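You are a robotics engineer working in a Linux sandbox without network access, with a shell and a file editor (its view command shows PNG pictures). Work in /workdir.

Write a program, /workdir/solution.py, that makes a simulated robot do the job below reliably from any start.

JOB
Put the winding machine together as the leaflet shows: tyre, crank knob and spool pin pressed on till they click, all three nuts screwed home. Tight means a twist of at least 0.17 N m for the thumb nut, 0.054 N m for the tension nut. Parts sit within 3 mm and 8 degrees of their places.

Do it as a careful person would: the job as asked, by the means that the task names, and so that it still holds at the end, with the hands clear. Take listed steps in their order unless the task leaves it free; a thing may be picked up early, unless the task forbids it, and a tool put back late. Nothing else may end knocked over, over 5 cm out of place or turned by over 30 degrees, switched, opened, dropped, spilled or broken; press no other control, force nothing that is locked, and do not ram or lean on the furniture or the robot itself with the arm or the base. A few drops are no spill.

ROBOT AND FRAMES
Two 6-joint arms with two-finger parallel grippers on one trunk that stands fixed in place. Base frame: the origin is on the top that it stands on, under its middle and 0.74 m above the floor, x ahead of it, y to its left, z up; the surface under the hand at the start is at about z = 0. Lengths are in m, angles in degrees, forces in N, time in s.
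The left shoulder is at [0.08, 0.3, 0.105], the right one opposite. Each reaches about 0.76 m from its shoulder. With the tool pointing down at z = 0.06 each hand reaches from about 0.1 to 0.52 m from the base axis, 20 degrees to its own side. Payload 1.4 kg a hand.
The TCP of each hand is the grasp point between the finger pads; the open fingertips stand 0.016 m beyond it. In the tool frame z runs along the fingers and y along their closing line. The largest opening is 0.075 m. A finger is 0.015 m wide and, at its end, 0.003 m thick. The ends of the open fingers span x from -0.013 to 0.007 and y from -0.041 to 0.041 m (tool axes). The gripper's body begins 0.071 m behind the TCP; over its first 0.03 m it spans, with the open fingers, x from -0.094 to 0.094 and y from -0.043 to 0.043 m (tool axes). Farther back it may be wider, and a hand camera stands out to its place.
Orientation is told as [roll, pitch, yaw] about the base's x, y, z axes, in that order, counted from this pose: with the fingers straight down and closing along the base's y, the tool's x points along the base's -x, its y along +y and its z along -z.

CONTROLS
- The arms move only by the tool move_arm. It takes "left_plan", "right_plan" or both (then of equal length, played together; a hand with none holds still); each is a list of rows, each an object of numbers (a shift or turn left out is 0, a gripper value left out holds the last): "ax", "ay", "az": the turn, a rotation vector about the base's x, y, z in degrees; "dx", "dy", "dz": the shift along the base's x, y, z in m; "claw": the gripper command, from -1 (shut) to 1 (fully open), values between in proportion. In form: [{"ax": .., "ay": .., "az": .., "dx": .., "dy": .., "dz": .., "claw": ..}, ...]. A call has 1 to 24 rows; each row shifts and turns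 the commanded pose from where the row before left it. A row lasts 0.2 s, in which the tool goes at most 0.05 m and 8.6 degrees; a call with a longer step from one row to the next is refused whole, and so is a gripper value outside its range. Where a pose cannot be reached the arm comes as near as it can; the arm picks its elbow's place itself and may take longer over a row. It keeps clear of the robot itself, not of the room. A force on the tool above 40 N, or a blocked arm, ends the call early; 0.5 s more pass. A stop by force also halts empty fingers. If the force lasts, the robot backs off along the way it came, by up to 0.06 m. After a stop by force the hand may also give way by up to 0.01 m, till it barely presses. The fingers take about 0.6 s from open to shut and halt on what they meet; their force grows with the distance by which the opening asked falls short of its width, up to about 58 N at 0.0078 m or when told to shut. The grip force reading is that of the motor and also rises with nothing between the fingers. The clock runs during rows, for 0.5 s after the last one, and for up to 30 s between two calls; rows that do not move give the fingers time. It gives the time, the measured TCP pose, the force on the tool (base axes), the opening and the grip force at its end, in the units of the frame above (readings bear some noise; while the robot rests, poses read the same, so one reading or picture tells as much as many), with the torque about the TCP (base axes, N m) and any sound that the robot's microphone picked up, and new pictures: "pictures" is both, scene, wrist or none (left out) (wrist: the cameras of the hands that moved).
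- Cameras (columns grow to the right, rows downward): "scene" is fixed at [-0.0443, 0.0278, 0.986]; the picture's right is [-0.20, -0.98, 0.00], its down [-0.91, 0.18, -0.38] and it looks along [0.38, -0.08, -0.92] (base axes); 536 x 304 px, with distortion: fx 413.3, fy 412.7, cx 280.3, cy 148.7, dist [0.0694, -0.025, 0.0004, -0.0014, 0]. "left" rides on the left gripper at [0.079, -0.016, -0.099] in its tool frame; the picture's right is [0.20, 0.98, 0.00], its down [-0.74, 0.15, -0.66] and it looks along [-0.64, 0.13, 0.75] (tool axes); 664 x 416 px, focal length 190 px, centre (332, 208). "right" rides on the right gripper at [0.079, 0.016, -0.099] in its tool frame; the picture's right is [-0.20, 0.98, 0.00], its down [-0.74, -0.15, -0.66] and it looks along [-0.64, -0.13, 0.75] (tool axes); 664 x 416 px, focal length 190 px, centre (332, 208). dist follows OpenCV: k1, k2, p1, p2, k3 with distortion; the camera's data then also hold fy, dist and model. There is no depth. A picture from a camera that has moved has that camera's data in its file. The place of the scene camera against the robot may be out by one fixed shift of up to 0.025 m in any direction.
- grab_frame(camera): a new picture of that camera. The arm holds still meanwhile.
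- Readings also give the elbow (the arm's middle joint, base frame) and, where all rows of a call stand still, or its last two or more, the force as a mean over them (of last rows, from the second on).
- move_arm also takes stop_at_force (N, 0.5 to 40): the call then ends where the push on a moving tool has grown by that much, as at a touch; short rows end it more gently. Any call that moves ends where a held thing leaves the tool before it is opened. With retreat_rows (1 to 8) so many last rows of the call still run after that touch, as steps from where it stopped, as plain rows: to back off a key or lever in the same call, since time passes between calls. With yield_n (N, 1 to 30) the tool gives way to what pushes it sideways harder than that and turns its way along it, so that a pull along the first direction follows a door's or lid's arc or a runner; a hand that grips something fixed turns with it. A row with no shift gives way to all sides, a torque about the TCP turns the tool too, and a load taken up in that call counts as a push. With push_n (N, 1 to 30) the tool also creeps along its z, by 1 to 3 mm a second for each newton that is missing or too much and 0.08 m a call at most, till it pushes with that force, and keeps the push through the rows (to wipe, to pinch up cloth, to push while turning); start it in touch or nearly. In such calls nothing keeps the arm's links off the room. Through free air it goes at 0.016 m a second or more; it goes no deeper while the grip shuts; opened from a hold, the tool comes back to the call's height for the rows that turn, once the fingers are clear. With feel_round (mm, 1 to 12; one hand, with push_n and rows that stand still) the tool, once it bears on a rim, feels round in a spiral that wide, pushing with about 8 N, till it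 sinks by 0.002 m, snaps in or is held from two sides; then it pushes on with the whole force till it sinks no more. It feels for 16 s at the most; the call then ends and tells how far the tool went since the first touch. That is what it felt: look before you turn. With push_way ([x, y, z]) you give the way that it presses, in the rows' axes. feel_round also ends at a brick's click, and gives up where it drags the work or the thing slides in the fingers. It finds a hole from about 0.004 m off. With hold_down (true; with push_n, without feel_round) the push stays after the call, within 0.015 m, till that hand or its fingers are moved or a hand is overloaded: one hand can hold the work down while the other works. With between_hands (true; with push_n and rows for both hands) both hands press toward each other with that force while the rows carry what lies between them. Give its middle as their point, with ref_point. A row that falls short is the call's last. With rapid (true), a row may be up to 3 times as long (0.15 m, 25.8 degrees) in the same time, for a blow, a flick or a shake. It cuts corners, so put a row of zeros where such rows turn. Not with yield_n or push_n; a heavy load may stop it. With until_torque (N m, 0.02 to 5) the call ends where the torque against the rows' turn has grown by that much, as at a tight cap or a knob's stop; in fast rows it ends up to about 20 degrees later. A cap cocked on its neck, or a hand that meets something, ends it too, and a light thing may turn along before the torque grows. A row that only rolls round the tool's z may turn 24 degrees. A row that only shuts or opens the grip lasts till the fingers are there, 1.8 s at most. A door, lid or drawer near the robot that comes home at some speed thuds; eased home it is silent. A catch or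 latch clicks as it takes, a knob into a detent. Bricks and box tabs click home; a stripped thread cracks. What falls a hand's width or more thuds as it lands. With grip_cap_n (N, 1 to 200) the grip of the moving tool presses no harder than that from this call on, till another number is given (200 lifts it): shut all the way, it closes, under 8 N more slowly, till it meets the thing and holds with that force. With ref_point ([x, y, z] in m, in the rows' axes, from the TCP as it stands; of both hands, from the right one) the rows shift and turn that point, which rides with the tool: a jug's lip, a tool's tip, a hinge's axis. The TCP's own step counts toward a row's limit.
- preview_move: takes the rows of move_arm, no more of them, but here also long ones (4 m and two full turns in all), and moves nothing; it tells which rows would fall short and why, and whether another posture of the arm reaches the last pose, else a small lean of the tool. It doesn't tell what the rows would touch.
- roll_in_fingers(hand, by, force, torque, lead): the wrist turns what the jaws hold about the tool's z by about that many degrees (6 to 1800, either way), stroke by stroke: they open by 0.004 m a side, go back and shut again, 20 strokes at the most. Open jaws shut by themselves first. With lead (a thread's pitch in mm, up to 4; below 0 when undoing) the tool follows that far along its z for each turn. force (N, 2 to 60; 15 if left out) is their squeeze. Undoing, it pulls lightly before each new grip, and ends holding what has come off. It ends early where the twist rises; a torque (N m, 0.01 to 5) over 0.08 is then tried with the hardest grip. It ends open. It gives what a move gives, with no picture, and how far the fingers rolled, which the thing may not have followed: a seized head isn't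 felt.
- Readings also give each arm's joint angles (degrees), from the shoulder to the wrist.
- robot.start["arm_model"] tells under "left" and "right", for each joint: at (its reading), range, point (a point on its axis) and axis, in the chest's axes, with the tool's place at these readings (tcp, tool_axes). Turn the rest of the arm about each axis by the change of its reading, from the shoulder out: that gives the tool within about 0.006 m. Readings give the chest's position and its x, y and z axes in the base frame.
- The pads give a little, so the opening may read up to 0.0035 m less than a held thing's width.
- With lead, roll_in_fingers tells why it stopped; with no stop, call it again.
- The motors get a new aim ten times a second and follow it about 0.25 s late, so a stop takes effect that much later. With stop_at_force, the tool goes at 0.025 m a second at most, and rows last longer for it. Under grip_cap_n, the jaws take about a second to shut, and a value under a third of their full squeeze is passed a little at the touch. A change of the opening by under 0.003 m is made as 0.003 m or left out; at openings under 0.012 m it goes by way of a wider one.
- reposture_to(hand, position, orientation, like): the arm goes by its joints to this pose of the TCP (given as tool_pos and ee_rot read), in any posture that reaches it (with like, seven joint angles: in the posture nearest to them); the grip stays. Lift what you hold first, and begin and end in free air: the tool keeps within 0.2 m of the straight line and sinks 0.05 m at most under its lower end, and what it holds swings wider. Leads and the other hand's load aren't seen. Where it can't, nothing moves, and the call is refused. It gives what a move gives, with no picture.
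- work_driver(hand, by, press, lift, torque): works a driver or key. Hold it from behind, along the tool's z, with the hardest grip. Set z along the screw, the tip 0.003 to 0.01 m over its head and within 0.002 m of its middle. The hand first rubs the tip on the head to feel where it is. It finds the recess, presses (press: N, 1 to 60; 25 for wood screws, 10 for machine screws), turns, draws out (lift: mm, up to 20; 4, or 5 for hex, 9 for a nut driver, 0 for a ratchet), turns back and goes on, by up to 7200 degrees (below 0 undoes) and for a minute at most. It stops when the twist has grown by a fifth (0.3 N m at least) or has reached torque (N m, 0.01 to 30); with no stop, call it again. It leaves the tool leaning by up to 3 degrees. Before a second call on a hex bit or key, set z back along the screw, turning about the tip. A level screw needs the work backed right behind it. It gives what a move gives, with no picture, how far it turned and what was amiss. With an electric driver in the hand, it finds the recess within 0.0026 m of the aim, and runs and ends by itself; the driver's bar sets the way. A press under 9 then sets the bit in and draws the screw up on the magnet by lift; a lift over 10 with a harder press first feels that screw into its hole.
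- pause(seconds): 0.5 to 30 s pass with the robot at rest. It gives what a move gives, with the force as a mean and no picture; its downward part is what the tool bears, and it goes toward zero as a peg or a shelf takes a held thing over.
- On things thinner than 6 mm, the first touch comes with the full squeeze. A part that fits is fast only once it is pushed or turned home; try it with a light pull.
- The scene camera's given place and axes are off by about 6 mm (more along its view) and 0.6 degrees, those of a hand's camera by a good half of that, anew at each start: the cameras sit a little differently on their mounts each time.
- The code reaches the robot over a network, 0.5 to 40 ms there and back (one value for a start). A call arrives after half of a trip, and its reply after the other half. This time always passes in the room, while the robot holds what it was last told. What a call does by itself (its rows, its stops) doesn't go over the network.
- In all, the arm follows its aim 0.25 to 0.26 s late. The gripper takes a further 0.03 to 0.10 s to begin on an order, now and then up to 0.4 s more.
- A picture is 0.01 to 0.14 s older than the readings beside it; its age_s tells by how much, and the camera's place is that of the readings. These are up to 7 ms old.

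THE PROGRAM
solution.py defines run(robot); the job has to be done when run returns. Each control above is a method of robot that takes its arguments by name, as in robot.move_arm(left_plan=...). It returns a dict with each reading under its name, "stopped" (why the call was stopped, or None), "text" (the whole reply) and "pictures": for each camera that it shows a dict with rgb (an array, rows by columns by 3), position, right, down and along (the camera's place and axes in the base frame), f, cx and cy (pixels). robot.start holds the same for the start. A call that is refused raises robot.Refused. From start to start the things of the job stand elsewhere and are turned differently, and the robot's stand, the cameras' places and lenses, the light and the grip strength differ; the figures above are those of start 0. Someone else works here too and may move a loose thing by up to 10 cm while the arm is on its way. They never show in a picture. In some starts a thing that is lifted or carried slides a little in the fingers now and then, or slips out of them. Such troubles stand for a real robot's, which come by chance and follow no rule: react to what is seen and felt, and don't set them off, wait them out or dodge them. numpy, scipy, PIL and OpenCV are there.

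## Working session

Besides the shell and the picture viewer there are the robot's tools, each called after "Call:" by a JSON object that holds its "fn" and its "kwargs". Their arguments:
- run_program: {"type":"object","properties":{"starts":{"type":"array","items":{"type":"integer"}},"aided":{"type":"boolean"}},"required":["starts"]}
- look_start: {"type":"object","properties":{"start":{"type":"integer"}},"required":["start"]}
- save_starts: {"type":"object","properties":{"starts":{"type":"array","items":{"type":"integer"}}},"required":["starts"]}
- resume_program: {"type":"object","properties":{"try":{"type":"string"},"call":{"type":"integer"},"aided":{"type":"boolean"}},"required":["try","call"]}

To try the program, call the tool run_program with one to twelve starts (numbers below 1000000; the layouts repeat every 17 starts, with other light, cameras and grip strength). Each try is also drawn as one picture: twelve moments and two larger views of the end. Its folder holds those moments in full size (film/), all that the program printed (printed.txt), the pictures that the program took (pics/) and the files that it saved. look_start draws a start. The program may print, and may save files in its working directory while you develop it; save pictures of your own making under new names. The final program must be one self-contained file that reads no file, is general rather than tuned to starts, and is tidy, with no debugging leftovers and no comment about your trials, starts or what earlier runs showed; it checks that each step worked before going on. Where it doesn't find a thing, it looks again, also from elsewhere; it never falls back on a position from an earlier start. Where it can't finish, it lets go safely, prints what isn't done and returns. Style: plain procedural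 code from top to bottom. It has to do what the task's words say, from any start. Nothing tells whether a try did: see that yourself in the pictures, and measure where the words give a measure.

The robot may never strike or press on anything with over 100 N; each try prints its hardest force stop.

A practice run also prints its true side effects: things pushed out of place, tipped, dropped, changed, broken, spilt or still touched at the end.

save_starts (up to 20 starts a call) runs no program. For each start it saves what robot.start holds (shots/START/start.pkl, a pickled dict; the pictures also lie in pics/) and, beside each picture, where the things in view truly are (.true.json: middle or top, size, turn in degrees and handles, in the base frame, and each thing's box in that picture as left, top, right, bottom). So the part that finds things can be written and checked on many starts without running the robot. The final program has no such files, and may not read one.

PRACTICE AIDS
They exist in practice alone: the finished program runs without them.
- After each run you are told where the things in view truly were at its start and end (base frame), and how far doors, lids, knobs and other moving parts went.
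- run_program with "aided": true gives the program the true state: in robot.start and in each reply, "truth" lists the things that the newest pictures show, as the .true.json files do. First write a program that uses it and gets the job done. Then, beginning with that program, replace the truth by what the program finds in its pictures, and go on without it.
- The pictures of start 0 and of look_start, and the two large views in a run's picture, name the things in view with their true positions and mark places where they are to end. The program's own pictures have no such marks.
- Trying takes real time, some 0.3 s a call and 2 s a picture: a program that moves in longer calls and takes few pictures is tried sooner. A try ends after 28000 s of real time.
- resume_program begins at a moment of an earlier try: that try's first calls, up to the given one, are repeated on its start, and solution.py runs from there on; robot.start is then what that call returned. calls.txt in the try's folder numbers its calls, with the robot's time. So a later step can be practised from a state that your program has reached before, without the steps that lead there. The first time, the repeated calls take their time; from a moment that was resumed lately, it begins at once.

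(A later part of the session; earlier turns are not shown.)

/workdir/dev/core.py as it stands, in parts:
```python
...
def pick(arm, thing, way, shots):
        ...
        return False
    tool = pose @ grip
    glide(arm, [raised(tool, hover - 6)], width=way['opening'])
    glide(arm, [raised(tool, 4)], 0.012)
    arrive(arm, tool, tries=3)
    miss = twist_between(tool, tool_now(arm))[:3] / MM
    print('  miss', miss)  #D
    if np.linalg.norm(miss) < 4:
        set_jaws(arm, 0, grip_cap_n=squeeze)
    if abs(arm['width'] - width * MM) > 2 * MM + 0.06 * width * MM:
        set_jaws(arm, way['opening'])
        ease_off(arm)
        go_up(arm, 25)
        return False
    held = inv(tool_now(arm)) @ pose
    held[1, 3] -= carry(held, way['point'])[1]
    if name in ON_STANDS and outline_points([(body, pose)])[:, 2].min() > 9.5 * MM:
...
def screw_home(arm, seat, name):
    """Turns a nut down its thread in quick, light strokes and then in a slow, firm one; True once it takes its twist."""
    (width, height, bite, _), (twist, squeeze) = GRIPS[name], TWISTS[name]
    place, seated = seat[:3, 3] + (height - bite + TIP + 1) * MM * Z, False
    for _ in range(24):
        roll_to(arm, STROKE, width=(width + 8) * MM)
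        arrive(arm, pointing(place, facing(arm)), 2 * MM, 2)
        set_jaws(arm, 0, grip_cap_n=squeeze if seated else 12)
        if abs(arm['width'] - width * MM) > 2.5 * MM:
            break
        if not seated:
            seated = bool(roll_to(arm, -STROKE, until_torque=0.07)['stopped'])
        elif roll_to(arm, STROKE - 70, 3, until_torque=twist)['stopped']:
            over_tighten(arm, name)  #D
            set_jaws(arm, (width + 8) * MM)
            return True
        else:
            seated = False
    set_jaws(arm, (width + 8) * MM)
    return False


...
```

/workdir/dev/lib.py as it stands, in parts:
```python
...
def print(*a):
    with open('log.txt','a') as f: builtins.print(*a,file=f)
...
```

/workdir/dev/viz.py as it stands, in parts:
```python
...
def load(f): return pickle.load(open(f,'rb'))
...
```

```bash
cd /workdir; for s in 5 16 3; do echo "######## $s"; grep -v "^  #\|^  shot\|roll tip\|base found\|^learn" runs/023_start$s/log.txt | sed -n '/===== bar/,$p' | cut -c1-200; done
```

```text
######## 5
===== bar sim 86 real 120 cpu 3 rss 157
LOOK bar [(0.79, array([ 415. , -232. ,   16.6]), 0)] true [ 415. -231.   17.] t0
PICK bar merit 0.72 [ 1.  -0.3 -0.7] {'cost': 0.3, 'direct': 1.0, 'lean': 0.0, 'opening': 39.0, 'room': 3.2, 'rise': -0.1} yaw -87
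  miss [ 0.7 -0.1  0.1]
  HELD merit 0.64 found 0.73 [ 0.3 -0.1 16.4] axis [ 0.4 -0.1]
  HELD merit 0.80 found 0.84 [ 0.4 -0.1 16.2] axis [0.2 0.2]
TRY bar (0, 0) start [ 0.2 -0.6 -0.3 -0.  -0.3 -0.2]
  pushed to -1.2 (want < 3.0 of 26.4) [ 0.6  0.1 -1.2  0.5 -0.5 -0.1]
SEEN bar merit 0.76 [ 0.   0.8 -0.4] true [  5. -21.] y0 t0 z[34, 42]
===== thumb nut sim 114 real 169 cpu 4 rss 157
LOOK thumb nut [(0.48, array([ 266.7, -260.1,   10.8]), 0), (0.47, array([ 266.7, -260.1,   10.9]), 0)] true [ 267. -260.   13.] t0 [ 301. -332.   13.] t0
PICK thumb nut merit 0.26 [1.1 0.5 0.3] {'cost': 0.0, 'direct': 1.0, 'lean': 0.0, 'opening': 37.8, 'room': 4.5, 'rise': -2.2} yaw 15
  miss [-0.3  0.2  0.3]
  HELD merit 0.52 found 0.67 [-0.3 -0.4 20.1] axis [-1.7 -0.4]
  HELD merit 0.58 found 0.63 [-0.4 -0.3 21.8] axis [-0.4 -0.4]
TRY thumb nut (0, 0) start [-0.3  0.6 -0.4 -0.3  0.   0. ]
  pushed to 4.8 (want < 8.8 of 11.4) [-0.4  1.2  4.8 -0.2  0.2 -0. ]
SEEN thumb nut merit 0.62 [ 0.  -0.8  4. ] true [-72. -21.] y-139 t0 z[48, 62] [ 153. -340.] y9 t0 z[6, 20]
SEEN thumb nut merit 0.67 [ 0.  -0.8  3.6] true [-72. -21.] y-141 t0 z[48, 62] [ 153. -340.] y9 t0 z[6, 20]
SEEN thumb nut merit 0.63 [ 0.  -0.8  3.6] true [-72. -20.] y-141 t0 z[48, 62] [ 153. -340.] y9 t0 z[6, 20]
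FAILED [('thumb nut', (-71.9, -22), 41.6, 53, 8.8)]
===== thumb nut sim 415 real 585 cpu 5 rss 157
LOOK thumb nut [(0.12, array([188. ,  40.8,  25.9]), 33), (0.11, array([190. ,  41.5,  19.8]), 0)] true [167.  35.  55.] t0 [ 301. -332.   13.] t0
SEEK thumb nut (35,) [(0.11, array([ 276., -374.,    6.])), (0.11, array([ 498., -119.,   11.])), (0.1, array([300., 110.,   7.])), (0.1, array([ 498., -190.,   10.]))] true [167.  35.  55.] t0 [ 301.
SEEK thumb nut (35,) [(0.2, array([ 330., -107.,   12.])), (0.16, array([ 368., -106.,   11.])), (0.14, array([ 424., -106.,   11.])), (0.14, array([280., 476.,   6.]))] true [167.  35.  55.] t0 [ 301
LOOK thumb nut [(0.05, array([348.8, -99.4,   6.7]), 0), (0.02, array([ 332.7, -111.3,   10.3]), 33)] true [167.  35.  55.] t0 [ 301. -332.   13.] t0
LOOK thumb nut [(0.08, array([ 374.6, -109.9,    6.8]), 0), (0.07, array([ 373.1, -108.1,   11.3]), 34)] true [167.  35.  55.] t0 [ 301. -332.   13.] t0
SEEK thumb nut (25, 50, 75, 90, 105, 140, 180) [(0.22, array([ 500., -171.,   13.])), (0.19, array([ 500., -186.,   13.])), (0.11, array([301., 110.,   7.])), (0.11, array([ 444., -362.,    6.]))] tru
LOOK thumb nut [(0.13, array([ 492. , -172. ,   14.1]), 124), (0.1, array([ 515. , -144.2,    8. ]), 53)] true [167.  35.  55.] t0 [ 301. -332.   13.] t0
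FAILED [('thumb nut', (82, -22), 41.6, 53, 8.8)]
END sim 543 real 760 cpu 26 rss 242
######## 16
===== bar sim 323 real 468 cpu 8 rss 159
LOOK bar [(0.8, array([ 426.3, -256.3,   17.1]), 0)] true [ 425. -257.   17.] t0
PICK bar merit 0.74 [ 0.2  0.2 -0.6] {'cost': 0.3, 'direct': 1.0, 'lean': 0.0, 'opening': 39.0, 'room': 3.2, 'rise': 0.3} yaw -91
  miss [ 0.1 -1.   0.2]
  HELD merit 0.61 found 0.70 [ 0.8  0.5 17.8] axis [0.4 0.7]
  HELD merit 0.75 found 0.82 [ 1.   0.5 17.6] axis [0.2 1.2]
TRY bar (0, 0) start [-0.2 -0.  -1.3 -0.2  0.1 -0.1]
  wiggle at 9.134749947717923
  pushed to 2.7 (want < 3.0 of 26.4) [-0.2  0.6  2.7  0.9 -0.6  0.1]
SEEN bar merit 0.75 [0.4 0.4 4. ] true [  5. -22.] y0 t3 z[34, 51]
SEEN bar merit 0.82 [ 0.4  0.  -0.4] true [  5. -22.] y0 t0 z[34, 42]
===== thumb nut sim 370 real 542 cpu 8 rss 159
LOOK thumb nut [(0.51, array([ 276.2, -271.7,    9.4]), 0), (0.51, array([ 275.9, -271.7,   10. ]), 0)] true [ 274. -273.   13.] t0 [ 252. -327.   13.] t0
PICK thumb nut merit 0.38 [1.1 0.2 0.5] {'cost': 0.0, 'direct': 1.0, 'lean': 0.0, 'opening': 37.8, 'room': 4.5, 'rise': -3.6} yaw 0
  miss [ 0.2  0.2 -0.8]
  HELD merit 0.62 found 0.72 [-0.5  0.4 18.7] axis [-0.4 -0.1]
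  HELD merit 0.50 found 0.63 [-0.3  0.3 18.6] axis [-2.1 -0.2]
TRY thumb nut (0, 0) start [ 0.6  0.6 -0.4  0.1  0.   0.1]
  pushed to 12.8 (want < 8.8 of 11.4) [ 0.2 -0.  12.8  0.3 -0.   0.1]
  HELD merit 0.46 found 0.58 [-0.3  0.2 18.6] axis [-2.7 -0.3]
TRY thumb nut (0, 0) start [ 0.6  0.2  0.4 -0.1  0.  -0. ]
  pushed to 13.5 (want < 8.8 of 11.4) [ 0.8  1.  13.5  0.2 -0.1  0. ]
  HELD merit 0.42 found 0.57 [-0.4  0.3 18.7] axis [-3.5 -0.4]
TRY thumb nut (1.2, 0) start [ 0.1 -0.3 -1.  -0.1  0.2  0. ]
  pushed to 6.0 (want < 8.8 of 11.4) [-0.3 -1.7  6.  -0.2  0.1 -0. ]
SEEN thumb nut merit 0.63 [ 0.4 -0.8  4. ] true [-72. -21.] y-133 t0 z[48, 62] [ 139. -348.] y-36 t0 z[6, 20]
SEEN thumb nut merit 0.65 [ 0.4 -0.8  3.6] true [-72. -21.] y-131 t0 z[48, 62] [ 139. -348.] y-36 t0 z[6, 20]
SEEN thumb nut merit 0.63 [ 0.  -0.8  4. ] true [-72. -23.] y-135 t0 z[48, 62] [ 145. -345.] y-35 t0 z[6, 20]
FAILED [('thumb nut', (-71.9, -22), 41.6, 53, 8.8)]
END sim 616 real 884 cpu 10 rss 159
######## 3
===== bar sim 120 real 180 cpu 6 rss 241
LOOK bar [(0.58, array([ 435.1, -184.8,   10.5]), 0), (0.58, array([ 435.1, -184.9,   10.5]), 0)] true [ 434. -186.   17.] t0
PICK bar merit 0.05 [-0.1  0.  -0. ] {'cost': 0.4, 'direct': 1.0, 'lean': 0.0, 'opening': 39.0, 'room': 3.1, 'rise': 0.7} yaw -89
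NOT PICKED bar False
LOOK bar [(0.6, array([ 432.6, -186.9,   17.4]), 0), (0.6, array([ 432.6, -186.9,   17.4]), 0)] true [ 434. -186.   17.] t0
PICK bar merit 0.73 [-0.1  0.2 -0.8] {'cost': 0.4, 'direct': 1.0, 'lean': 0.0, 'opening': 44.0, 'room': 4.1, 'rise': 0.7} yaw -90
  miss [-0.5 -0.5  0.8]
  HELD merit 0.60 found 0.73 [-0.2 -0.1 17.6] axis [ 1.1 -0.1]
  HELD merit 0.74 found 0.79 [-0.1 -0.3 17.7] axis [1.2 0.7]
TRY bar (0, 0) start [-0.1 -0.3 -0.9 -0.  -0.1 -0. ]
  pushed to -0.8 (want < 3.0 of 26.4) [-0.1  0.5 -0.8  0.6 -0.6  0.2]
SEEN bar merit 0.78 [-0.4  0.  -1.2] true [  5. -22.] y0 t0 z[34, 42]
===== thumb nut sim 166 real 250 cpu 8 rss 241
LOOK thumb nut [(0.61, array([ 214.5, -126. ,    5.7]), 0)] true [ 250. -285.   13.] t0 [ 215. -128.    7.] t0
PICK thumb nut merit 0.46 [-0.1 -0.2  0.3] {'cost': 3.0, 'direct': 0.0, 'lean': 40.0, 'opening': 37.8, 'room': 3.9, 'rise': -1.2} yaw 0
  miss [-0.6  0.3 -0.8]
  HELD merit 0.48 found 0.63 [ 3.6 -0.3 19.8] axis [-36.4  -0. ]
REST (array([ 321.5, -215.2,    6. ]), np.float64(0.0), array([-0.6, -0. , -0.8]))
LOOK thumb nut [(0.54, array([ 325.7, -214.2,   12.3]), 0), (0.53, array([ 325.8, -214.2,   12.1]), 0)] true [ 250. -285.   13.] t0 [ 328. -215.   13.] t0
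PICK thumb nut merit 0.41 [-0.1  1.2 -0. ] {'cost': 0.0, 'direct': 1.0, 'lean': 0.0, 'opening': 37.8, 'room': 4.5, 'rise': -0.7} yaw 15
  miss [-0.2 -0.4 -0.4]
  HELD merit 0.54 found 0.64 [-0.9 -0.2 18.9] axis [-0.3  0. ]
  HELD merit 0.47 found 0.59 [-0.8 -0.3 18.8] axis [-0.9 -0.1]
TRY thumb nut (0, 0) start [ 0.1 -0.5 -0.   0.2 -0.  -0.1]
  pushed to 4.6 (want < 8.8 of 11.4) [ 0.5  1.1  4.6  1.3 -0.6 -0.1]
SEEN thumb nut merit 0.64 [ 0.4 -0.8  3.2] true [ 122. -300.] y-5 t0 z[6, 20] [-72. -22.] y91 t0 z[48, 62]
SEEN thumb nut merit 0.59 [ 0.8 -0.4  4. ] true [ 122. -300.] y-5 t0 z[6, 20] [-72. -22.] y88 t0 z[48, 62]
SEEN thumb nut merit 0.65 [ 0.8 -0.8  3.2] true [ 122. -300.] y-5 t0 z[6, 20] [-72. -22.] y86 t0 z[48, 62]
FAILED [('thumb nut', (-71.9, -22), 41.6, 53, 8.8)]
END sim 508 real 678 cpu 11 rss 241
```

```bash
cd /workdir; sed -n '/===== thumb nut/,$p' runs/023_start5/log.txt | grep -v "^  shot\|base found\|roll tip" | sed -n '/TRY/,$p' | cut -c1-190 | sed 's/until_torque/ut/; s/grip_cap_n/cap/' | head -n 100
```

```text
TRY thumb nut (0, 0) start [-0.3  0.6 -0.4 -0.3  0.   0. ]
  #116 t135.8 r  n9 d[0. 0. 0.] {'push_n': 5, 'push_way': [-0.017649113876337975, 0.0059491153107333735, -0.9998265433595969]}-> p[167.5  49.   74.4] F[1 2 4] T[-0.09, 0.05, 0.02] w23.5 g22 
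  pushed to 4.8 (want < 8.8 of 11.4) [-0.4  1.2  4.8 -0.2  0.2 -0. ]
  #117 t136.5 r  n1 d[ 0.1 -0.   3.6] -> p[168.   48.7  74.8] F[1 2 2] T[-0.05, 0.02, 0.02] w23.5 g21  
  #118 t138.8 r  n5 d[0. 0. 0.] {'ut': 0.07}-> p[171.4  50.   76.5] F[ 0 -5  1] T[0.01, -0.05, 0.1] w23.7 g22  
  #119 t140.1 r  n1 d[0. 0. 0.] c32 -> p[170.6  48.1  73.4] F[ 0 -1  0] T[-0.02, 0.0, 0.02] w31.6 g0  
  #120 t141.0 r  n2 d[0. 0. 0.] c32 -> p[170.6  47.7  72. ] F[1 3 1] T[-0.06, -0.01, -0.06] w31.6 g0  
  #121 t141.7 r  n1 d[3.5 0.5 0.6] -> p[172.5  49.   72. ] F[-1 -2  0] T[0.05, -0.01, -0.03] w31.6 g0  
  #122 t143.0 r  n1 d[0. 0. 0.] c0 {'cap': 12}-> p[172.4  50.   72. ] F[0 2 0] T[-0.1, 0.03, 0.0] w24.1 g8  
  #123 t143.8 r  n10 d[0. 0. 0.] {'ut': 0.07}-> p[173.1  49.8  72.3] F[2 5 3] T[-0.09, -0.06, 0.03] w24.1 g8  right hand out of reach, approached as far as the arm can: row 1 (row 
  #124 t144.9 r  n2 d[0. 0. 0.] c32 -> p[174.4  48.7  71.6] F[0 0 1] T[0.01, 0.01, 0.03] w32.0 g0  right hand out of reach, approached as far as the arm can: row 2 (row 2: joint 6 at its end
  #125 t146.2 r  n1 d[0. 0. 0.] c0 {'cap': 12}-> p[174.6  48.6  71.6] F[ 0  1 -1] T[0.04, -0.07, -0.02] w23.7 g16  
  #126 t146.9 r  n10 d[0. 0. 0.] {'ut': 0.07}-> p[174.7  48.5  71.6] F[-1  2  1] T[-0.13, -0.06, -0.02] w23.7 g16  right hand out of reach, approached as far as the arm can: row 1 
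  #127 t148.0 r  n2 d[0. 0. 0.] c32 -> p[176.6  47.6  71.4] F[ 0 -1  0] T[0.02, 0.03, -0.02] w31.6 g0  right hand out of reach, approached as far as the arm can: row 2 (row 2: joint 6 at its
  #128 t148.8 r  n1 d[-2.1  0.3  2.3] -> p[174.6  48.   72. ] F[3 5 0] T[-0.02, 0.04, 0.0] w31.6 g0  
  #129 t150.1 r  n1 d[0. 0. 0.] c0 {'cap': 12}-> p[174.6  47.1  72.8] F[1 0 0] T[0.03, 0.05, 0.01] w23.7 g12  
  #130 t150.8 r  n10 d[0. 0. 0.] {'ut': 0.07}-> p[175.5  46.5  72.5] F[-1 -1  0] T[0.05, -0.03, 0.08] w23.7 g13  right hand out of reach, approached as far as the arm can: row 1 (r
  #131 t151.9 r  n2 d[0. 0. 0.] c32 -> p[175.7  46.9  72.7] F[-1 -3 -2] T[0.07, -0.03, 0.04] w31.7 g0  right hand out of reach, approached as far as the arm can: row 2 (row 2: joint 6 at its
  #132 t153.2 r  n1 d[0. 0. 0.] c0 {'cap': 12}-> p[176.   46.4  72.5] F[-1 -1  0] T[0.01, -0.01, 0.01] w23.7 g11  
  #133 t153.9 r  n10 d[0. 0. 0.] {'ut': 0.07}-> p[176.   46.4  72.5] F[-1 -1 -1] T[0.09, -0.07, -0.05] w23.7 g12  right hand out of reach, approached as far as the arm can: row 1 (
  #134 t155.1 r  n2 d[0. 0. 0.] c32 -> p[178.8  45.7  72.7] F[-2 -2 -2] T[0.06, -0.04, -0.05] w31.7 g0  right hand out of reach, approached as far as the arm can: row 2 (row 2: joint 6 at it
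  #135 t155.8 r  n1 d[-4.4  2.2  1. ] -> p[175.7  46.9  74.5] F[-3 -5 -2] T[0.06, -0.02, -0.05] w31.7 g0  
  #136 t156.5 r  n1 d[-2.3  1.4 -0.3] -> p[172.7  48.4  75.1] F[ 0 -2  0] T[0.03, 0.04, 0.02] w31.7 g0  
  #137 t157.8 r  n1 d[0. 0. 0.] c0 {'cap': 12}-> p[172.7  49.2  75.3] F[ 0 -1  1] T[0.0, 0.02, -0.01] w23.7 g16  
  #138 t158.6 r  n10 d[0. 0. 0.] {'ut': 0.07}-> p[173.6  48.7  75.5] F[0 0 2] T[0.0, -0.06, 0.04] w23.7 g16  right hand out of reach, approached as far as the arm can: row 1 (row 1
  #139 t159.7 r  n2 d[0. 0. 0.] c32 -> p[174.   48.9  75.6] F[0 0 0] T[-0.02, 0.02, 0.01] w31.6 g0  right hand out of reach, approached as far as the arm can: row 2 (row 2: joint 6 at its en
  #140 t161.0 r  n1 d[0. 0. 0.] c0 {'cap': 12}-> p[173.6  49.   75.5] F[0 0 1] T[0.0, -0.01, 0.05] w23.7 g16  
  #141 t161.7 r  n10 d[0. 0. 0.] {'ut': 0.07}-> p[174.3  48.8  75.7] F[-1  0  1] T[-0.01, -0.12, -0.04] w23.7 g16  right hand out of reach, approached as far as the arm can: row 1 
  #142 t162.8 r  n2 d[0. 0. 0.] c32 -> p[175.6  48.2  75.2] F[1 0 0] T[-0.04, 0.03, 0.02] w31.7 g0  right hand out of reach, approached as far as the arm can: row 2 (row 2: joint 6 at its en
  #143 t164.1 r  n1 d[0. 0. 0.] c0 {'cap': 12}-> p[175.5  47.1  75.1] F[ 0  0 -1] T[-0.01, 0.01, -0.02] w23.7 g16  
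  #144 t164.9 r  n10 d[0. 0. 0.] {'ut': 0.07}-> p[175.5  47.1  75.1] F[ 0 -1  0] T[0.02, -0.02, 0.0] w23.7 g16  right hand out of reach, approached as far as the arm can: row 1 (ro
  #145 t166.0 r  n2 d[0. 0. 0.] c32 -> p[176.8  47.2  75.4] F[ 0  0 -1] T[0.01, 0.01, 0.02] w31.6 g0  right hand out of reach, approached as far as the arm can: row 2 (row 2: joint 6 at its 
  #146 t166.7 r  n1 d[-2.4  0.7 -1.3] -> p[176.1  47.9  74.8] F[-1  0  0] T[-0.02, 0.02, 0.02] w31.6 g0  
  #147 t167.4 r  n1 d[-1.9  0.3 -0.9] -> p[174.   48.1  73.6] F[ 0 -1  0] T[-0.01, 0.02, 0.03] w31.6 g0  
  #148 t168.7 r  n1 d[0. 0. 0.] c0 {'cap': 12}-> p[174.5  47.9  73.2] F[ 0 -1  1] T[-0.07, -0.01, -0.05] w23.7 g16  
  #149 t169.5 r  n10 d[0. 0. 0.] {'ut': 0.07}-> p[174.   48.1  73.3] F[2 1 1] T[-0.02, -0.05, 0.06] w23.7 g16  right hand out of reach, approached as far as the arm can: row 1 (row
  #150 t170.4 r  n2 d[0. 0. 0.] c32 -> p[175.4  47.7  73.3] F[0 0 0] T[-0.02, 0.06, 0.05] w31.6 g0  right hand out of reach, approached as far as the arm can: row 2 (row 2: joint 6 at its en
  #151 t171.5 r  n1 d[0. 0. 0.] c0 {'cap': 12}-> p[175.3  47.5  73.4] F[1 0 0] T[0.08, -0.07, -0.01] w23.7 g16  
  #152 t172.2 r  n10 d[0. 0. 0.] {'ut': 0.07}-> p[175.4  47.5  73.3] F[0 0 0] T[-0.01, -0.1, -0.01] w23.7 g16  right hand out of reach, approached as far as the arm can: row 1 (row
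  #153 t173.3 r  n2 d[0. 0. 0.] c32 -> p[176.4  47.1  73.4] F[0 0 0] T[-0.02, -0.02, 0.02] w31.6 g0  right hand out of reach, approached as far as the arm can: row 2 (row 2: joint 6 at its e
  #154 t174.7 r  n1 d[0. 0. 0.] c0 {'cap': 12}-> p[177.1  45.5  73.2] F[0 2 1] T[-0.1, -0.01, -0.05] w23.7 g12  
  #155 t175.4 r  n10 d[0. 0. 0.] {'ut': 0.07}-> p[177.5  45.3  73.2] F[-1  1  1] T[-0.16, 0.01, -0.03] w23.7 g11  right hand out of reach, approached as far as the arm can: row 1 (
  #156 t176.3 r  n2 d[0. 0. 0.] c32 -> p[179.6  45.5  73.1] F[0 1 1] T[-0.01, -0.03, -0.02] w31.7 g0  right hand out of reach, approached as far as the arm can: row 2 (row 2: joint 6 at its 
  #157 t177.0 r  n1 d[-5.2  2.4  0.5] -> p[175.7  46.9  73. ] F[-1 -1  1] T[-0.01, -0.11, -0.05] w31.7 g0  
  #158 t177.7 r  n1 d[-2.   1.3  0.6] -> p[173.2  47.9  73.7] F[-1 -2 -1] T[0.02, -0.02, 0.01] w31.7 g0  
  #159 t179.4 r  n1 d[0. 0. 0.] c0 {'cap': 12}-> p[173.2  48.9  74.1] F[3 5 2] T[0.02, 0.0, 0.04] w23.7 g21  
  #160 t180.2 r  n10 d[0. 0. 0.] {'ut': 0.07}-> p[173.4  48.7  73.9] F[ 0  0 -1] T[0.06, -0.02, 0.05] w23.8 g11  right hand out of reach, approached as far as the arm can: row 1 (r
  #161 t181.6 r  n2 d[0. 0. 0.] c32 -> p[173.7  49.1  73.8] F[0 0 0] T[0.0, -0.01, 0.01] w31.9 g0  right hand out of reach, approached as far as the arm can: row 2 (row 2: joint 6 at its end
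  #162 t182.9 r  n1 d[0. 0. 0.] c0 {'cap': 12}-> p[173.7  49.   73.8] F[0 1 0] T[0.03, -0.01, 0.06] w23.7 g16  
  #163 t183.6 r  n10 d[0. 0. 0.] {'ut': 0.07}-> p[174.2  48.8  73.8] F[-1  0  0] T[0.0, -0.02, 0.0] w23.7 g16  right hand out of reach, approached as far as the arm can: row 1 (row
  #164 t184.8 r  n2 d[0. 0. 0.] c32 -> p[175.1  48.3  73.9] F[0 0 1] T[0.0, 0.01, -0.03] w31.6 g0  right hand out of reach, approached as far as the arm can: row 2 (row 2: joint 6 at its end
  #165 t185.9 r  n1 d[0. 0. 0.] c0 {'cap': 12}-> p[174.8  48.   74. ] F[0 1 1] T[-0.01, 0.02, 0.05] w23.7 g16  
  #166 t186.6 r  n10 d[0. 0. 0.] {'ut': 0.07}-> p[175.   47.9  73.9] F[-1  0  0] T[0.01, -0.07, -0.02] w23.7 g16  right hand out of reach, approached as far as the arm can: row 1 (
  #167 t187.7 r  n2 d[0. 0. 0.] c32 -> p[175.9  47.6  73.9] F[0 0 0] T[0.02, -0.03, 0.0] w31.6 g0  right hand out of reach, approached as far as the arm can: row 2 (row 2: joint 6 at its end
  #168 t189.0 r  n1 d[0. 0. 0.] c0 {'cap': 12}-> p[176.7  45.9  74.1] F[-1  0 -1] T[0.03, -0.02, 0.0] w23.7 g15  
  #169 t189.8 r  n10 d[0. 0. 0.] {'ut': 0.07}-> p[176.9  45.8  74.1] F[-1  0  0] T[-0.05, -0.05, 0.0] w23.7 g15  right hand out of reach, approached as far as the arm can: row 1 (r
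  #170 t190.9 r  n2 d[0. 0. 0.] c32 -> p[177.   45.8  74.1] F[ 0 -2  0] T[0.01, -0.03, 0.04] w31.6 g0  right hand out of reach, approached as far as the arm can: row 2 (row 2: joint 6 at its
  #171 t191.6 r  n1 d[-2.8  1.7 -0.4] -> p[176.9  45.8  73.5] F[1 3 1] T[-0.03, 0.06, -0.07] w31.6 g0  
  #172 t192.4 r  n1 d[-2.8  1.8 -0. ] -> p[174.2  49.5  74.2] F[ 0  0 -1] T[0.0, 0.03, -0.01] w31.6 g0  
  #173 t193.8 r  n1 d[0. 0. 0.] c0 {'cap': 12}-> p[173.4  48.9  73.6] F[1 1 2] T[-0.07, 0.1, 0.02] w23.9 g7  
  #174 t194.5 r  n10 d[0. 0. 0.] {'ut': 0.07}-> p[173.9  48.6  73.6] F[ 1 -1  0] T[0.03, -0.01, -0.01] w23.9 g8  right hand out of reach, approached as far as the arm can: row 1 (r
  #175 t195.4 r  n2 d[0. 0. 0.] c32 -> p[174.6  48.6  71.8] F[ 0  1 -1] T[0.01, -0.03, 0.04] w31.9 g0  right hand out of reach, approached as far as the arm can: row 2 (row 2: joint 6 at its
  #176 t196.9 r  n1 d[0. 0. 0.] c0 {'cap': 12}-> p[174.5  48.1  71.8] F[-1 -2  1] T[0.11, -0.08, 0.01] w23.7 g15  
  #177 t197.6 r  n10 d[0. 0. 0.] {'ut': 0.07}-> p[175.   47.8  72. ] F[-2 -2  0] T[0.1, -0.11, 0.01] w23.7 g16  right hand out of reach, approached as far as the arm can: row 1 (ro
  #178 t198.7 r  n2 d[0. 0. 0.] c32 -> p[176.7  48.5  72.3] F[2 2 0] T[-0.05, -0.02, -0.01] w31.7 g0  right hand out of reach, approached as far as the arm can: row 2 (row 2: joint 6 at its 
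  #179 t199.5 r  n1 d[-2.  -0.7  0.8] -> p[174.6  46.4  71.9] F[-1 -1 -1] T[0.01, -0.01, -0.03] w31.7 g0  
  #180 t200.6 r  n1 d[0. 0. 0.] c0 {'cap': 12}-> p[175.6  47.3  73.3] F[0 0 0] T[-0.07, -0.01, -0.02] w23.7 g16  
  #181 t201.3 r  n10 d[0. 0. 0.] {'ut': 0.07}-> p[175.5  47.4  73.3] F[0 1 1] T[0.01, -0.08, 0.06] w23.7 g16  right hand out of reach, approached as far as the arm can: row 1 (row 
  #182 t202.4 r  n2 d[0. 0. 0.] c32 -> p[176.3  46.9  73.1] F[0 0 0] T[0.0, 0.0, 0.03] w31.6 g0  right hand out of reach, approached as far as the arm can: row 2 (row 2: joint 6 at its end (
  #183 t203.8 r  n1 d[0. 0. 0.] c0 {'cap': 12}-> p[176.1  46.6  73.2] F[1 1 1] T[-0.16, 0.05, 0.03] w23.5 g16  
  #184 t204.5 r  n10 d[0. 0. 0.] {'ut': 0.07}-> p[176.3  46.5  73.2] F[0 2 0] T[-0.16, 0.0, 0.07] w23.5 g16  right hand out of reach, approached as far as the arm can: row 1 (row 1
  #185 t205.6 r  n2 d[0. 0. 0.] c32 -> p[178.3  45.5  73.3] F[-1  1 -1] T[-0.02, 0.02, -0.01] w31.5 g0  right hand out of reach, approached as far as the arm can: row 2 (row 2: joint 6 at it
  #186 t206.4 r  n1 d[-3.8  2.1  0.2] -> p[176.   46.3  73.2] F[-2 -5 -2] T[-0.02, -0.05, -0.06] w31.5 g0  
  #187 t207.1 r  n1 d[-2.3  1.5  0.3] -> p[173.4  48.   74.6] F[ 0 -2  0] T[0.04, -0.03, -0.03] w31.5 g0  
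  #188 t208.3 r  n1 d[0. 0. 0.] c0 {'cap': 12}-> p[173.5  48.3  74.7] F[0 0 0] T[0.03, -0.03, -0.01] w23.9 g8  
  #189 t209.0 r  n10 d[0. 0. 0.] {'ut': 0.07}-> p[174.9  47.9  74.8] F[-1 -2 -1] T[0.08, -0.07, 0.01] w23.9 g8  right hand out of reach, approached as far as the arm can: row 1 (ro
  #190 t209.9 r  n2 d[0. 0. 0.] c32 -> p[174.5  48.1  74.7] F[1 1 0] T[-0.02, -0.03, 0.0] w31.9 g0  right hand out of reach, approached as far as the arm can: row 2 (row 2: joint 6 at its en
  #191 t211.2 r  n1 d[0. 0. 0.] c0 {'cap': 12}-> p[174.4  47.8  74.8] F[1 1 1] T[-0.05, 0.04, 0.04] w23.8 g11  
  #192 t211.9 r  n10 d[0. 0. 0.] {'ut': 0.07}-> p[175.4  47.6  74.7] F[-1  1  1] T[-0.05, -0.02, -0.04] w23.8 g11  right hand out of reach, approached as far as the arm can: row 1 
  #193 t213.1 r  n2 d[0. 0. 0.] c32 -> p[176.4  46.9  74.8] F[0 0 0] T[-0.01, -0.03, -0.05] w31.9 g0  right hand out of reach, approached as far as the arm can: row 2 (row 2: joint 6 at its 
  #194 t213.8 r  n1 d[-1.9  0.9 -0.8] -> p[174.8  47.9  74.4] F[-1 -2  0] T[-0.03, 0.0, 0.04] w31.9 g0  
  #195 t215.1 r  n1 d[0. 0. 0.] c0 {'cap': 12}-> p[175.1  47.3  73.4] F[ 0  0 -1] T[0.05, -0.01, -0.02] w23.7 g16  
  #196 t215.8 r  n10 d[0. 0. 0.] {'ut': 0.07}-> p[175.5  47.2  73.4] F[-1  0  0] T[0.02, -0.06, 0.01] w23.7 g16  right hand out of reach, approached as far as the arm can: row 1 (r
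  #197 t216.9 r  n2 d[0. 0. 0.] c32 -> p[176.2  46.8  73.1] F[-1  0  0] T[0.0, -0.01, -0.03] w31.6 g0  right hand out of reach, approached as far as the arm can: row 2 (row 2: joint 6 at its
  #198 t217.7 r  n1 d[-1.8  1.   0.3] -> p[175.   47.4  73. ] F[-1 -2 -1] T[0.04, 0.03, 0.04] w31.6 g0  
  #199 t218.8 r  n1 d[0. 0. 0.] c0 {'cap': 12}-> p[175.1  46.7  73.7] F[-4 -6  0] T[0.02, 0.03, -0.02] w23.5 g21  
  #200 t219.5 r  n10 d[0. 0. 0.] {'ut': 0.07}-> p[176.1  46.4  73.7] F[ 0 -2  0] T[0.04, -0.02, -0.02] w23.7 g12  right hand out of reach, approached as far as the arm can: row 1 (
  #201 t220.6 r  n2 d[0. 0. 0.] c32 -> p[176.3  46.4  73.8] F[0 0 0] T[0.0, 0.02, 0.01] w31.7 g0  right hand out of reach, approached as far as the arm can: row 2 (row 2: joint 6 at its end 
  #202 t221.3 r  n1 d[-1.8  1.4 -0.1] -> p[175.4  46.9  73.7] F[-1 -1  0] T[0.0, -0.01, -0.01] w31.7 g0  
  #203 t222.5 r  n1 d[0. 0. 0.] c0 {'cap': 12}-> p[175.3  46.8  73.7] F[ 0 -1 -1] T[0.03, 0.02, -0.02] w23.5 g15  
  #204 t223.2 r  n10 d[0. 0. 0.] {'ut': 0.07}-> p[175.8  46.7  73.7] F[-1  0  0] T[0.05, -0.03, 0.01] w23.5 g15  right hand out of reach, approached as far as the arm can: row 1 (r
  #205 t224.1 r  n2 d[0. 0. 0.] c32 -> p[176.1  46.5  73.8] F[0 0 0] T[0.01, 0.01, 0.03] w31.5 g0  right hand out of reach, approached as far as the arm can: row 2 (row 2: joint 6 at its end
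  #206 t224.8 r  n1 d[-1.7  1.4 -0.1] -> p[175.7  48.5  73.8] F[ 0 -2 -1] T[0.06, 0.03, 0.02] w31.5 g0  
  #207 t226.2 r  n1 d[0. 0. 0.] c0 {'cap': 12}-> p[174.6  47.4  73.5] F[ 0 -1  0] T[0.09, -0.01, 0.03] w23.9 g8  
  #208 t226.9 r  n10 d[0. 0. 0.] {'ut': 0.07}-> p[174.5  47.2  73.4] F[-2 -5  0] T[0.05, -0.08, 0.08] w23.9 g8  right hand out of reach, approached as far as the arm can: row 1 (ro
  #209 t227.8 r  n1 d[0. 0. 0.] c32 -> p[176.4  48.2  73.6] F[2 0 0] T[0.0, -0.01, -0.01] w31.9 g0  
  #210 t228.7 r  n2 d[ 0.4 -0.1 22. ] -> p[175.9  47.5  90.6] F[ 0 -1 -2] T[0.01, -0.01, 0.02] w31.9 g0  
  #211 t229.4 r  n1 d[0.7 0.4 5.6] -> p[177.1  47.9  98.3] F[-1  0 -2] T[0.06, 0.0, 0.02] w31.9 g0  
SEEN thumb nut merit 0.62 [ 0.  -0.8  4. ] true [-72. -21.] y-139 t0 z[48, 62] [ 153. -340.] y9 t0 z[6, 20]
  #213 t230.4 r  n2 d[0. 0. 0.] c32 -> p[177.2  48.4  99.1] F[2 2 0] T[-0.02, 0.01, -0.03] w31.9 g0  right hand out of reach, approached as far as the arm can: row 2 (row 2: joint 6 at its e
```

```bash
cd /workdir; for s in 7 13; do echo "######## $s"; grep -v "^  #\|^  shot\|roll tip\|base found\|^learn" runs/023_start$s/log.txt | sed -n '/===== crank/,$p' | cut -c1-220 | head -n 75; done; python - <<'EOF'
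import pickle,numpy as np
d=pickle.load(open('/workdir/shots/0/start.pkl','rb'))
for h in('left','right'): print(np.round(d['arm_model'][h]['axis'],2).tolist(), d['arm_model'][h]['range'])
EOF
```

```text
######## 7
===== crank sim 81 real 115 cpu 5 rss 157
SQUARE 30 0.6002265923201932 0.15511654360120153 true [ 26. -22.] y118 t0 z[14, 60]
LOOK crank [(0.66, array([ 367.7, -355.5,   14.9]), 0)] true [ 367. -357.   16.] t0
PICK crank merit 0.65 [-0.   0.4  0.1] {'cost': 0.0, 'direct': 1.0, 'lean': 0.0, 'opening': 28.2, 'room': 3.2, 'rise': -0.5} yaw -12
  miss [ 0.5 -0.1 -0.6]
  HELD merit 0.58 found 0.66 [-0.7  0.1 16. ] axis [ 0.1 -0.1]
  HELD merit 0.58 found 0.64 [-0.7  0.2 15.8] axis [ 0.1 -0.1]
TRY crank (0, 0) start [-0.1  0.4 -0.8  0.  -0.1  0.1]
  pushed to -1.7 (want < 3.0 of 10.4) [-0.3  0.6 -1.7  0.6 -0.2  0. ]
SEEN crank merit 0.61 [ 0.  -0.4 -0.8] true [ 39. -21.] y2 t0 z[50, 69]
===== knob sim 118 real 174 cpu 6 rss 158
LOOK knob [(0.52, array([250.2, 189.4,  13.7]), 89), (0.51, array([250. , 189.4,  14. ]), 89)] true [251. 189.  14.] t89
PICK knob merit 0.45 [ 0.5 -0.5  0.1] {'cost': 3.5, 'direct': 0.0, 'lean': 90.0, 'opening': 30.6, 'room': 4.5, 'rise': -0.7} yaw -26
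  miss [ 0.4  0.3 -0.8]
  HELD merit 0.45 found 0.62 [18.7 -0.3  8.2] axis [-57.3  -0.3]
REST (array([286.2, 240.6,  14.3]), np.float64(90.0), array([ 0.,  0., -1.]))
LOOK knob [(0.54, array([279.4, 231. ,  12.7]), 88), (0.54, array([279.4, 231.1,  12.6]), 88)] true [280. 231.  14.] t89
PICK knob merit 0.38 [0.3 0.5 0.7] {'cost': 2.6, 'direct': 0.0, 'lean': -55.0, 'opening': 30.6, 'room': 4.5, 'rise': -1.7} yaw 58
  miss [ 0.1 -0.   0.6]
  HELD merit 0.37 found 0.54 [-16.5   0.1  21.1] axis [47.4 -0.3]
REST (array([263.5, 194.1,   6.5]), np.float64(7.999999999999981), array([ 0.7, -0. , -0.7]))
LOOK knob [(0.52, array([265.2, 189.9,  20.4]), 0), (0.42, array([264.1, 192.1,  25.2]), 0)] true [265. 189.  20.] t0
PICK knob merit 0.45 [-0.3 -1.1 -0.2] {'cost': 0.0, 'direct': 1.0, 'lean': 0.0, 'opening': 30.6, 'room': 4.5, 'rise': 0.9} yaw -30
  miss [-0.4  0.1 -0.2]
  HELD merit 0.49 found 0.63 [ 0.  -0.2 29. ] axis [-1.8 -0.3]
  HELD merit 0.55 found 0.69 [ 0.4 -0.3 29.1] axis [-2.9 -0.4]
  crank merit 0.53 found 0.64 yaw 1.6 [ 53.5 -20.8  69. ] true [ 38. -20.] y4 t6 z[48, 72]
TRY knob (0, 0) start [-1.  -0.   1.1 -0.2  0.1 -0. ]
  PRESS 22 -5.8171606462008025 0
  PRESS 28 -5.431226374483379 0
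  pushed to -5.4 (want < 4.0 of 10.0) [-1.8  1.9 -5.5 -2.1 -0.9 -0.6]
  PRESS 5 -7.333947417109933 0
  PRESS 22 -56.4838495626533 0
  PRESS 30 -70.49856018241644 0
SEEN knob merit 0.04 [-0.8 -0.8  8. ] true [59. -2.] y109 t83 z[35, 59]
SEEN knob merit 0.11 [-0.4 -0.8 13.6] true [213. 195.] y65 t89 z[0, 17]
SEEN knob merit 0.01 [-0.8 -0.8 -2.8] true [221. 210.] y-119 t89 z[-3, 20]
LOOK knob [(0.0, array([226.9,  -4.3,  25.4]), 0), (0.0, array([227.9, -14.9,  23.4]), 94)] true [  58. -266.    8.] t89
SEEK knob (25, 50, 75, 90, 105, 140, 180) [(0.27, array([539.,   8.,  10.])), (0.24, array([ 264., -101.,   13.])), (0.18, array([282., -96.,  15.])), (0.18, array([353., -42.,  13.]))] true [  58. -266.    8.] t89
LOOK knob [(0.02, array([537.4,  -3.1,   8.3]), 78)] true [  58. -266.    8.] t89
LOOK knob [(0.13, array([ 266.5, -127.3,   10.6]), 94), (0.08, array([271.8, -98.7,  12.4]), 49)] true [  58. -266.    8.] t89
LOOK knob [(0.12, array([354.1, -51.7,  14.9]), 0), (0.11, array([354.2, -51.9,  13.7]), 0)] true [  58. -266.    8.] t89
SEEK knob (25, 50, 75, 90, 105, 140, 180) [(0.35, array([274.,  72.,  16.])), (0.34, array([240.,  66.,  15.])), (0.31, array([515., 106.,  10.])), (0.26, array([ 505., -308.,   14.]))] true [  58. -266.    8.] t89
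LOOK knob [(0.13, array([273.3,  85.9,  10.8]), 102), (0.13, array([273. ,  84.5,  14. ]), 4)] true [  58. -266.    8.] t89
LOOK knob [(0.14, array([243. ,  79.7,   6.9]), 78), (0.13, array([260.6,  84.8,  10.4]), 103)] true [  58. -266.    8.] t89
LOOK knob [(0.09, array([521.2, 102.5,   7.4]), 68)] true [  58. -266.    8.] t89
SEEK knob (25, 50, 75, 90, 105, 140, 180) [(0.28, array([538.,   8.,  10.])), (0.26, array([271., -98.,  14.])), (0.23, array([ 254., -102.,   14.])), (0.17, array([234., 496.,  11.]))] true [  58. -266.    8.] t89
LOOK knob [(0.02, array([536.2,  -3. ,   7.6]), 79)] true [  58. -266.    8.] t89
LOOK knob [(0.08, array([ 268.3, -109.9,   12.6]), 48), (0.08, array([ 271.7, -122.5,   10.7]), 103)] true [  58. -266.    8.] t89
LOOK knob [(0.21, array([224.3, 488.3,   8.5]), 71), (0.11, array([235.4, 497.7,   8.4]), 70)] true [  58. -266.    8.] t89
FAILED [('knob', (54.0, -22), 58.6, 68.6, 4)]
END sim 446 real 656 cpu 57 rss 244
######## 13
===== crank sim 57 real 75 cpu 3 rss 157
SQUARE -30 0.5576187949729796 0.10773761263153435 true [ 26. -22.] y150 t0 z[14, 60]
LOOK crank [(0.61, array([ 265.4, -227.1,   14.8]), 0)] true [ 262. -226.   16.] t0
PICK crank merit 0.60 [ 0.6 -0.7  0.1] {'cost': 0.2, 'direct': 1.0, 'lean': 0.0, 'opening': 33.2, 'room': 4.5, 'rise': -0.6} yaw 91
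  miss [-0.7  0.2 -0. ]
  HELD merit 0.52 found 0.60 [-0.6  0.  17.8] axis [0.3 0.3]
  HELD merit 0.50 found 0.59 [-0.1  0.1 17.2] axis [0.1 0.6]
TRY crank (0, 0) start [ 0.2  0.6  0.3  0.2 -0.1 -0.1]
  pushed to -0.6 (want < 3.0 of 10.4) [-0.4  0.3 -0.6  0.5 -0.1 -0.1]
SEEN crank merit 0.60 [ 0.  -0.8  0.8] true [ 39. -22.] y-2 t1 z[50, 69]
===== knob sim 92 real 134 cpu 4 rss 158
LOOK knob [(0.33, array([228.5, 218. ,   6.3]), 80), (0.29, array([227.9, 220.2,  10.7]), 70)] true [224. 224.   8.] t89
PICK knob merit 0.31 [-0.5  0.5  0.7] {'cost': 7.0, 'direct': 0.0, 'lean': 75.0, 'opening': 30.6, 'room': 0.1, 'rise': -2.5} yaw -105
  miss [0.4 0.3 4.7]
NOT PICKED knob False
LOOK knob [(0.26, array([228.9, 217.9,   5.7]), 79), (0.23, array([228.7, 218.9,   7.8]), 84)] true [224. 224.   8.] t89
SEEK knob (70, 90) [(0.37, array([228., 222.,   9.])), (0.25, array([502.,  38.,   8.])), (0.25, array([499.,  71.,  10.])), (0.22, array([535., 162.,   7.]))] true [224. 224.   8.] t89
LOOK knob [(0.27, array([228.4, 217.4,   5.8]), 78), (0.24, array([228.3, 217.9,   5.2]), 84)] true [224. 224.   8.] t89
LOOK knob [(0.23, array([501.7,  28.7,  10.4]), 70), (0.21, array([505.5,  36.3,   6.3]), 90)] true [224. 224.   8.] t89
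LOOK knob [(0.22, array([505.5,  60.7,   8.3]), 73)] true [224. 224.   8.] t89
SEEK knob (70, 90) [(0.33, array([494.,  79.,  10.])), (0.3, array([496.,  54.,   8.])), (0.29, array([250.,  79.,  12.])), (0.27, array([272.,  63.,  24.]))] true [224. 224.   8.] t89
LOOK knob [(0.2, array([500. ,  68.7,  11.3]), 92)] true [224. 224.   8.] t89
LOOK knob [(0.2, array([248.3,  80.5,   8.6]), 86), (0.19, array([280.1,  74.9,   9.9]), 87)] true [224. 224.   8.] t89
LOOK knob [(0.22, array([248.2,  80.8,  10.8]), 83), (0.21, array([279.3,  75.7,  10. ]), 83)] true [224. 224.   8.] t89
SEEK knob (25, 50, 75, 90, 105, 140, 180) [(0.39, array([227., 223.,  10.])), (0.23, array([536.,  78.,  13.])), (0.2, array([504.,  66.,   8.])), (0.19, array([504.,  28.,   9.]))] true [224. 224.   8.] t89
LOOK knob [(0.28, array([225.3, 221.5,  15.5]), 29), (0.19, array([227. , 220.8,  11.8]), 91)] true [224. 224.   8.] t89
PICK knob merit 0.04 [0.3 0.  0.4] {'cost': 2.4, 'direct': 0.0, 'lean': 30.0, 'opening': 30.6, 'room': 4.3, 'rise': 0.6} yaw -154
NOT PICKED knob False
LOOK knob [(0.21, array([226.9, 223.3,  14.9]), 46), (0.16, array([226.1, 221.8,  13.3]), 29)] true [224. 224.   8.] t89
SEEK knob (25, 50, 75, 90, 105, 140, 180) [(0.27, array([229., 221.,  10.])), (0.23, array([505.,  44.,   7.])), (0.18, array([ 498., -110.,    9.])), (0.17, array([499.,  78.,  13.]))] true [224. 224.   8.] t89
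LOOK knob [(0.22, array([226.3, 223. ,  16. ]), 50), (0.17, array([227. , 220.7,  12.2]), 87)] true [224. 224.   8.] t89
LOOK knob [(0.2, array([505. ,  40.7,   7.9]), 97)] true [224. 224.   8.] t89
LOOK knob [(0.0, array([ 508.4, -117.6,    8.3]), 96)] true [224. 224.   8.] t89
SEEK knob (25, 50, 75, 90, 105, 140, 180) [(0.38, array([246.,  88.,  12.])), (0.31, array([496.,  82.,   8.])), (0.3, array([498.,  28.,   8.])), (0.29, array([246.,  66.,  25.]))] true [224. 224.   8.] t89
LOOK knob [(0.25, array([247.2,  94.4,  10.4]), 71), (0.24, array([276.6,  92.2,  10.1]), 71)] true [224. 224.   8.] t89
LOOK knob [(0.33, array([508.7,  70.6,   4.5]), 94)] true [224. 224.   8.] t89
PICK knob merit 0.08 [ 0.6  0.5 -0.4] {'cost': 5.5, 'direct': 0.0, 'lean': 95.0, 'opening': 30.6, 'room': 4.5, 'rise': -4.0} yaw -93
NOT PICKED knob False
LOOK knob [(0.19, array([512.5,  65.2,   2.5]), 93)] true [224. 224.   8.] t89
SEEK knob (25, 50, 75, 90, 105, 140, 180) [(0.28, array([227., 222.,  11.])), (0.23, array([505.,  39.,   9.])), (0.21, array([492., -50.,   9.])), (0.2, array([535.,  76.,  14.]))] true [224. 224.   8.] t89
LOOK knob [(0.18, array([226.6, 222.1,  14. ]), 93), (0.16, array([226.7, 222. ,  14.1]), 43)] true [224. 224.   8.] t89
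LOOK knob [(0.21, array([502.9,  35.2,  10.9]), 93)] true [224. 224.   8.] t89
LOOK knob [(0.0, array([491.7, -61.2,  11.2]), 96)] true [224. 224.   8.] t89
SEEK knob (25, 50, 75, 90, 105, 140, 180) [(0.36, array([243.,  87.,  13.])), (0.33, array([262.,  82.,  15.])), (0.23, array([277.,  78.,  17.])), (0.21, array([ 492., -100.,   14.]))] true [224. 224.   8.] t89
LOOK knob [(0.27, array([248.3,  94.4,   9.9]), 74), (0.24, array([264.3,  93. ,   9.3]), 73)] true [224. 224.   8.] t89
LOOK knob [(0.16, array([249.5,  89.7,  10.1]), 106), (0.15, array([278.8,  85.6,   9.5]), 101)] true [224. 224.   8.] t89
SEEK knob (25, 50, 75, 90, 105, 140, 180) [(0.28, array([227., 222.,  10.])), (0.24, array([504.,  56.,   8.])), (0.24, array([492., 130.,  14.])), (0.23, array([532.,  77.,  13.]))] true [224. 224.   8.] t89
LOOK knob [(0.18, array([226.8, 222. ,  13.1]), 91), (0.17, array([226.9, 222.4,  14.5]), 46)] true [224. 224.   8.] t89
LOOK knob [(0.22, array([503.2,  45.8,  11.4]), 97)] true [224. 224.   8.] t89
PICK knob merit 0.10 [-1.2 -0.4  0.7] {'cost': 5.0, 'direct': 0.0, 'lean': -95.0, 'opening': 30.6, 'room': 4.5, 'rise': 2.2} yaw -88
NOT PICKED knob False
LOOK knob [(0.16, array([505.1,  40.3,   9.4]), 94)] true [224. 224.   8.] t89
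SEEK knob (25, 50, 75, 90, 105, 140, 180) [(0.27, array([226., 222.,  11.])), (0.2, array([534.,  76.,  13.])), (0.19, array([ 85., 413.,   7.])), (0.18, array([294., 393.,  10.]))] true [224. 224.   8.] t89
LOOK knob [(0.21, array([226.5, 222.4,  15.3]), 49), (0.18, array([226.6, 222.1,  14.8]), 91)] true [224. 224.   8.] t89
LOOK knob [(0.2, array([505.8,  56.5,   9.7]), 78), (0.02, array([535.6,  71.4,  13.3]), 49)] true [224. 224.   8.] t89
LOOK knob [(0.23, array([ 79.7, 416.7,  11. ]), 106), (0.22, array([101.4, 411.5,  10.6]), 105)] true [224. 224.   8.] t89
SEEK knob (25, 50, 75, 90, 105, 140, 180) [(0.34, array([243.,  86.,  13.])), (0.3, array([ 496., -249.,   12.])), (0.28, array([498.,  65.,   9.])), (0.23, array([275.,  77.,  17.]))] true [224. 224.   8.] t89
LOOK knob [(0.27, array([248. ,  94.2,  10.8]), 73), (0.25, array([264.8,  92.9,  10.9]), 73)] true [224. 224.   8.] t89
LOOK knob [(0.17, array([ 497.7, -241.7,   14.6]), 125), (0.15, array([ 505.7, -226.4,   13.7]), 58)] true [224. 224.   8.] t89
LOOK knob [(0.19, array([506. ,  56.7,   8.5]), 96)] true [224. 224.   8.] t89
SEEK knob (25, 50, 75, 90, 105, 140, 180) [(0.35, array([225., 223.,  15.])), (0.27, array([504.,   8.,   8.])), (0.19, array([505.,  43.,   7.])), (0.19, array([503.,  66.,   9.]))] true [224. 224.   8.] t89
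LOOK knob [(0.23, array([226.4, 223.2,  15.4]), 50), (0.22, array([226.1, 223.7,  16.7]), 58)] true [224. 224.   8.] t89
PICK knob merit 0.27 [0.  0.5 0.2] {'cost': 3.2, 'direct': 0.0, 'lean': 45.0, 'opening': 30.6, 'room': 4.5, 'rise': 1.8} yaw -106
  miss [ 0.3 -0.1  0.2]
NOT PICKED knob False
LOOK knob [(0.31, array([236.3, 221. ,  16.6]), 57), (0.22, array([236.9, 216.8,   7.9]), 73)] true [232. 222.   8.] t89
PICK knob merit 0.13 [-0.2  0.2  0.3] {'cost': 5.0, 'direct': 0.0, 'lean': 50.0, 'opening': 30.6, 'room': 4.5, 'rise': 3.8} yaw -104
  miss [-0.   0.3 -1. ]
NOT PICKED knob False
LOOK knob [(0.17, array([246.1, 224.6,   9.7]), 77), (0.13, array([232.6, 219.4,  15.4]), 28)] true [229. 222.   8.] t89
WATCHDOG
    self._bootstrap_inner()
    self.run()
[[0.0, 0.0, -1.0], [0.01, 1.0, 0.0], [0.0, 0.0, 0.0], [0.01, 1.0, 0.0], [0.01, 1.0, 0.0], [1.0, -0.01, -0.04], [0.04, 0.0, 1.0]] [[-148.0, 173.0], [-88.0, 118.0], [0.0, 0.0], [2.0, 175.0], [-88.0, 88.0], [2.0, 178.0], [-118.0, 118.0]]
[[0.0, 0.0, 1.0], [-0.01, 1.0, 0.0], [0.0, 0.0, 0.0], [-0.01, 1.0, 0.0], [-0.01, 1.0, 0.0], [-1.0, -0.01, 0.03], [-0.03, 0.0, -1.0]] [[-148.0, 173.0], [-88.0, 118.0], [0.0, 0.0], [2.0, 175.0], [-88.0, 88.0], [2.0, 178.0], [-118.0, 118.0]]
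```

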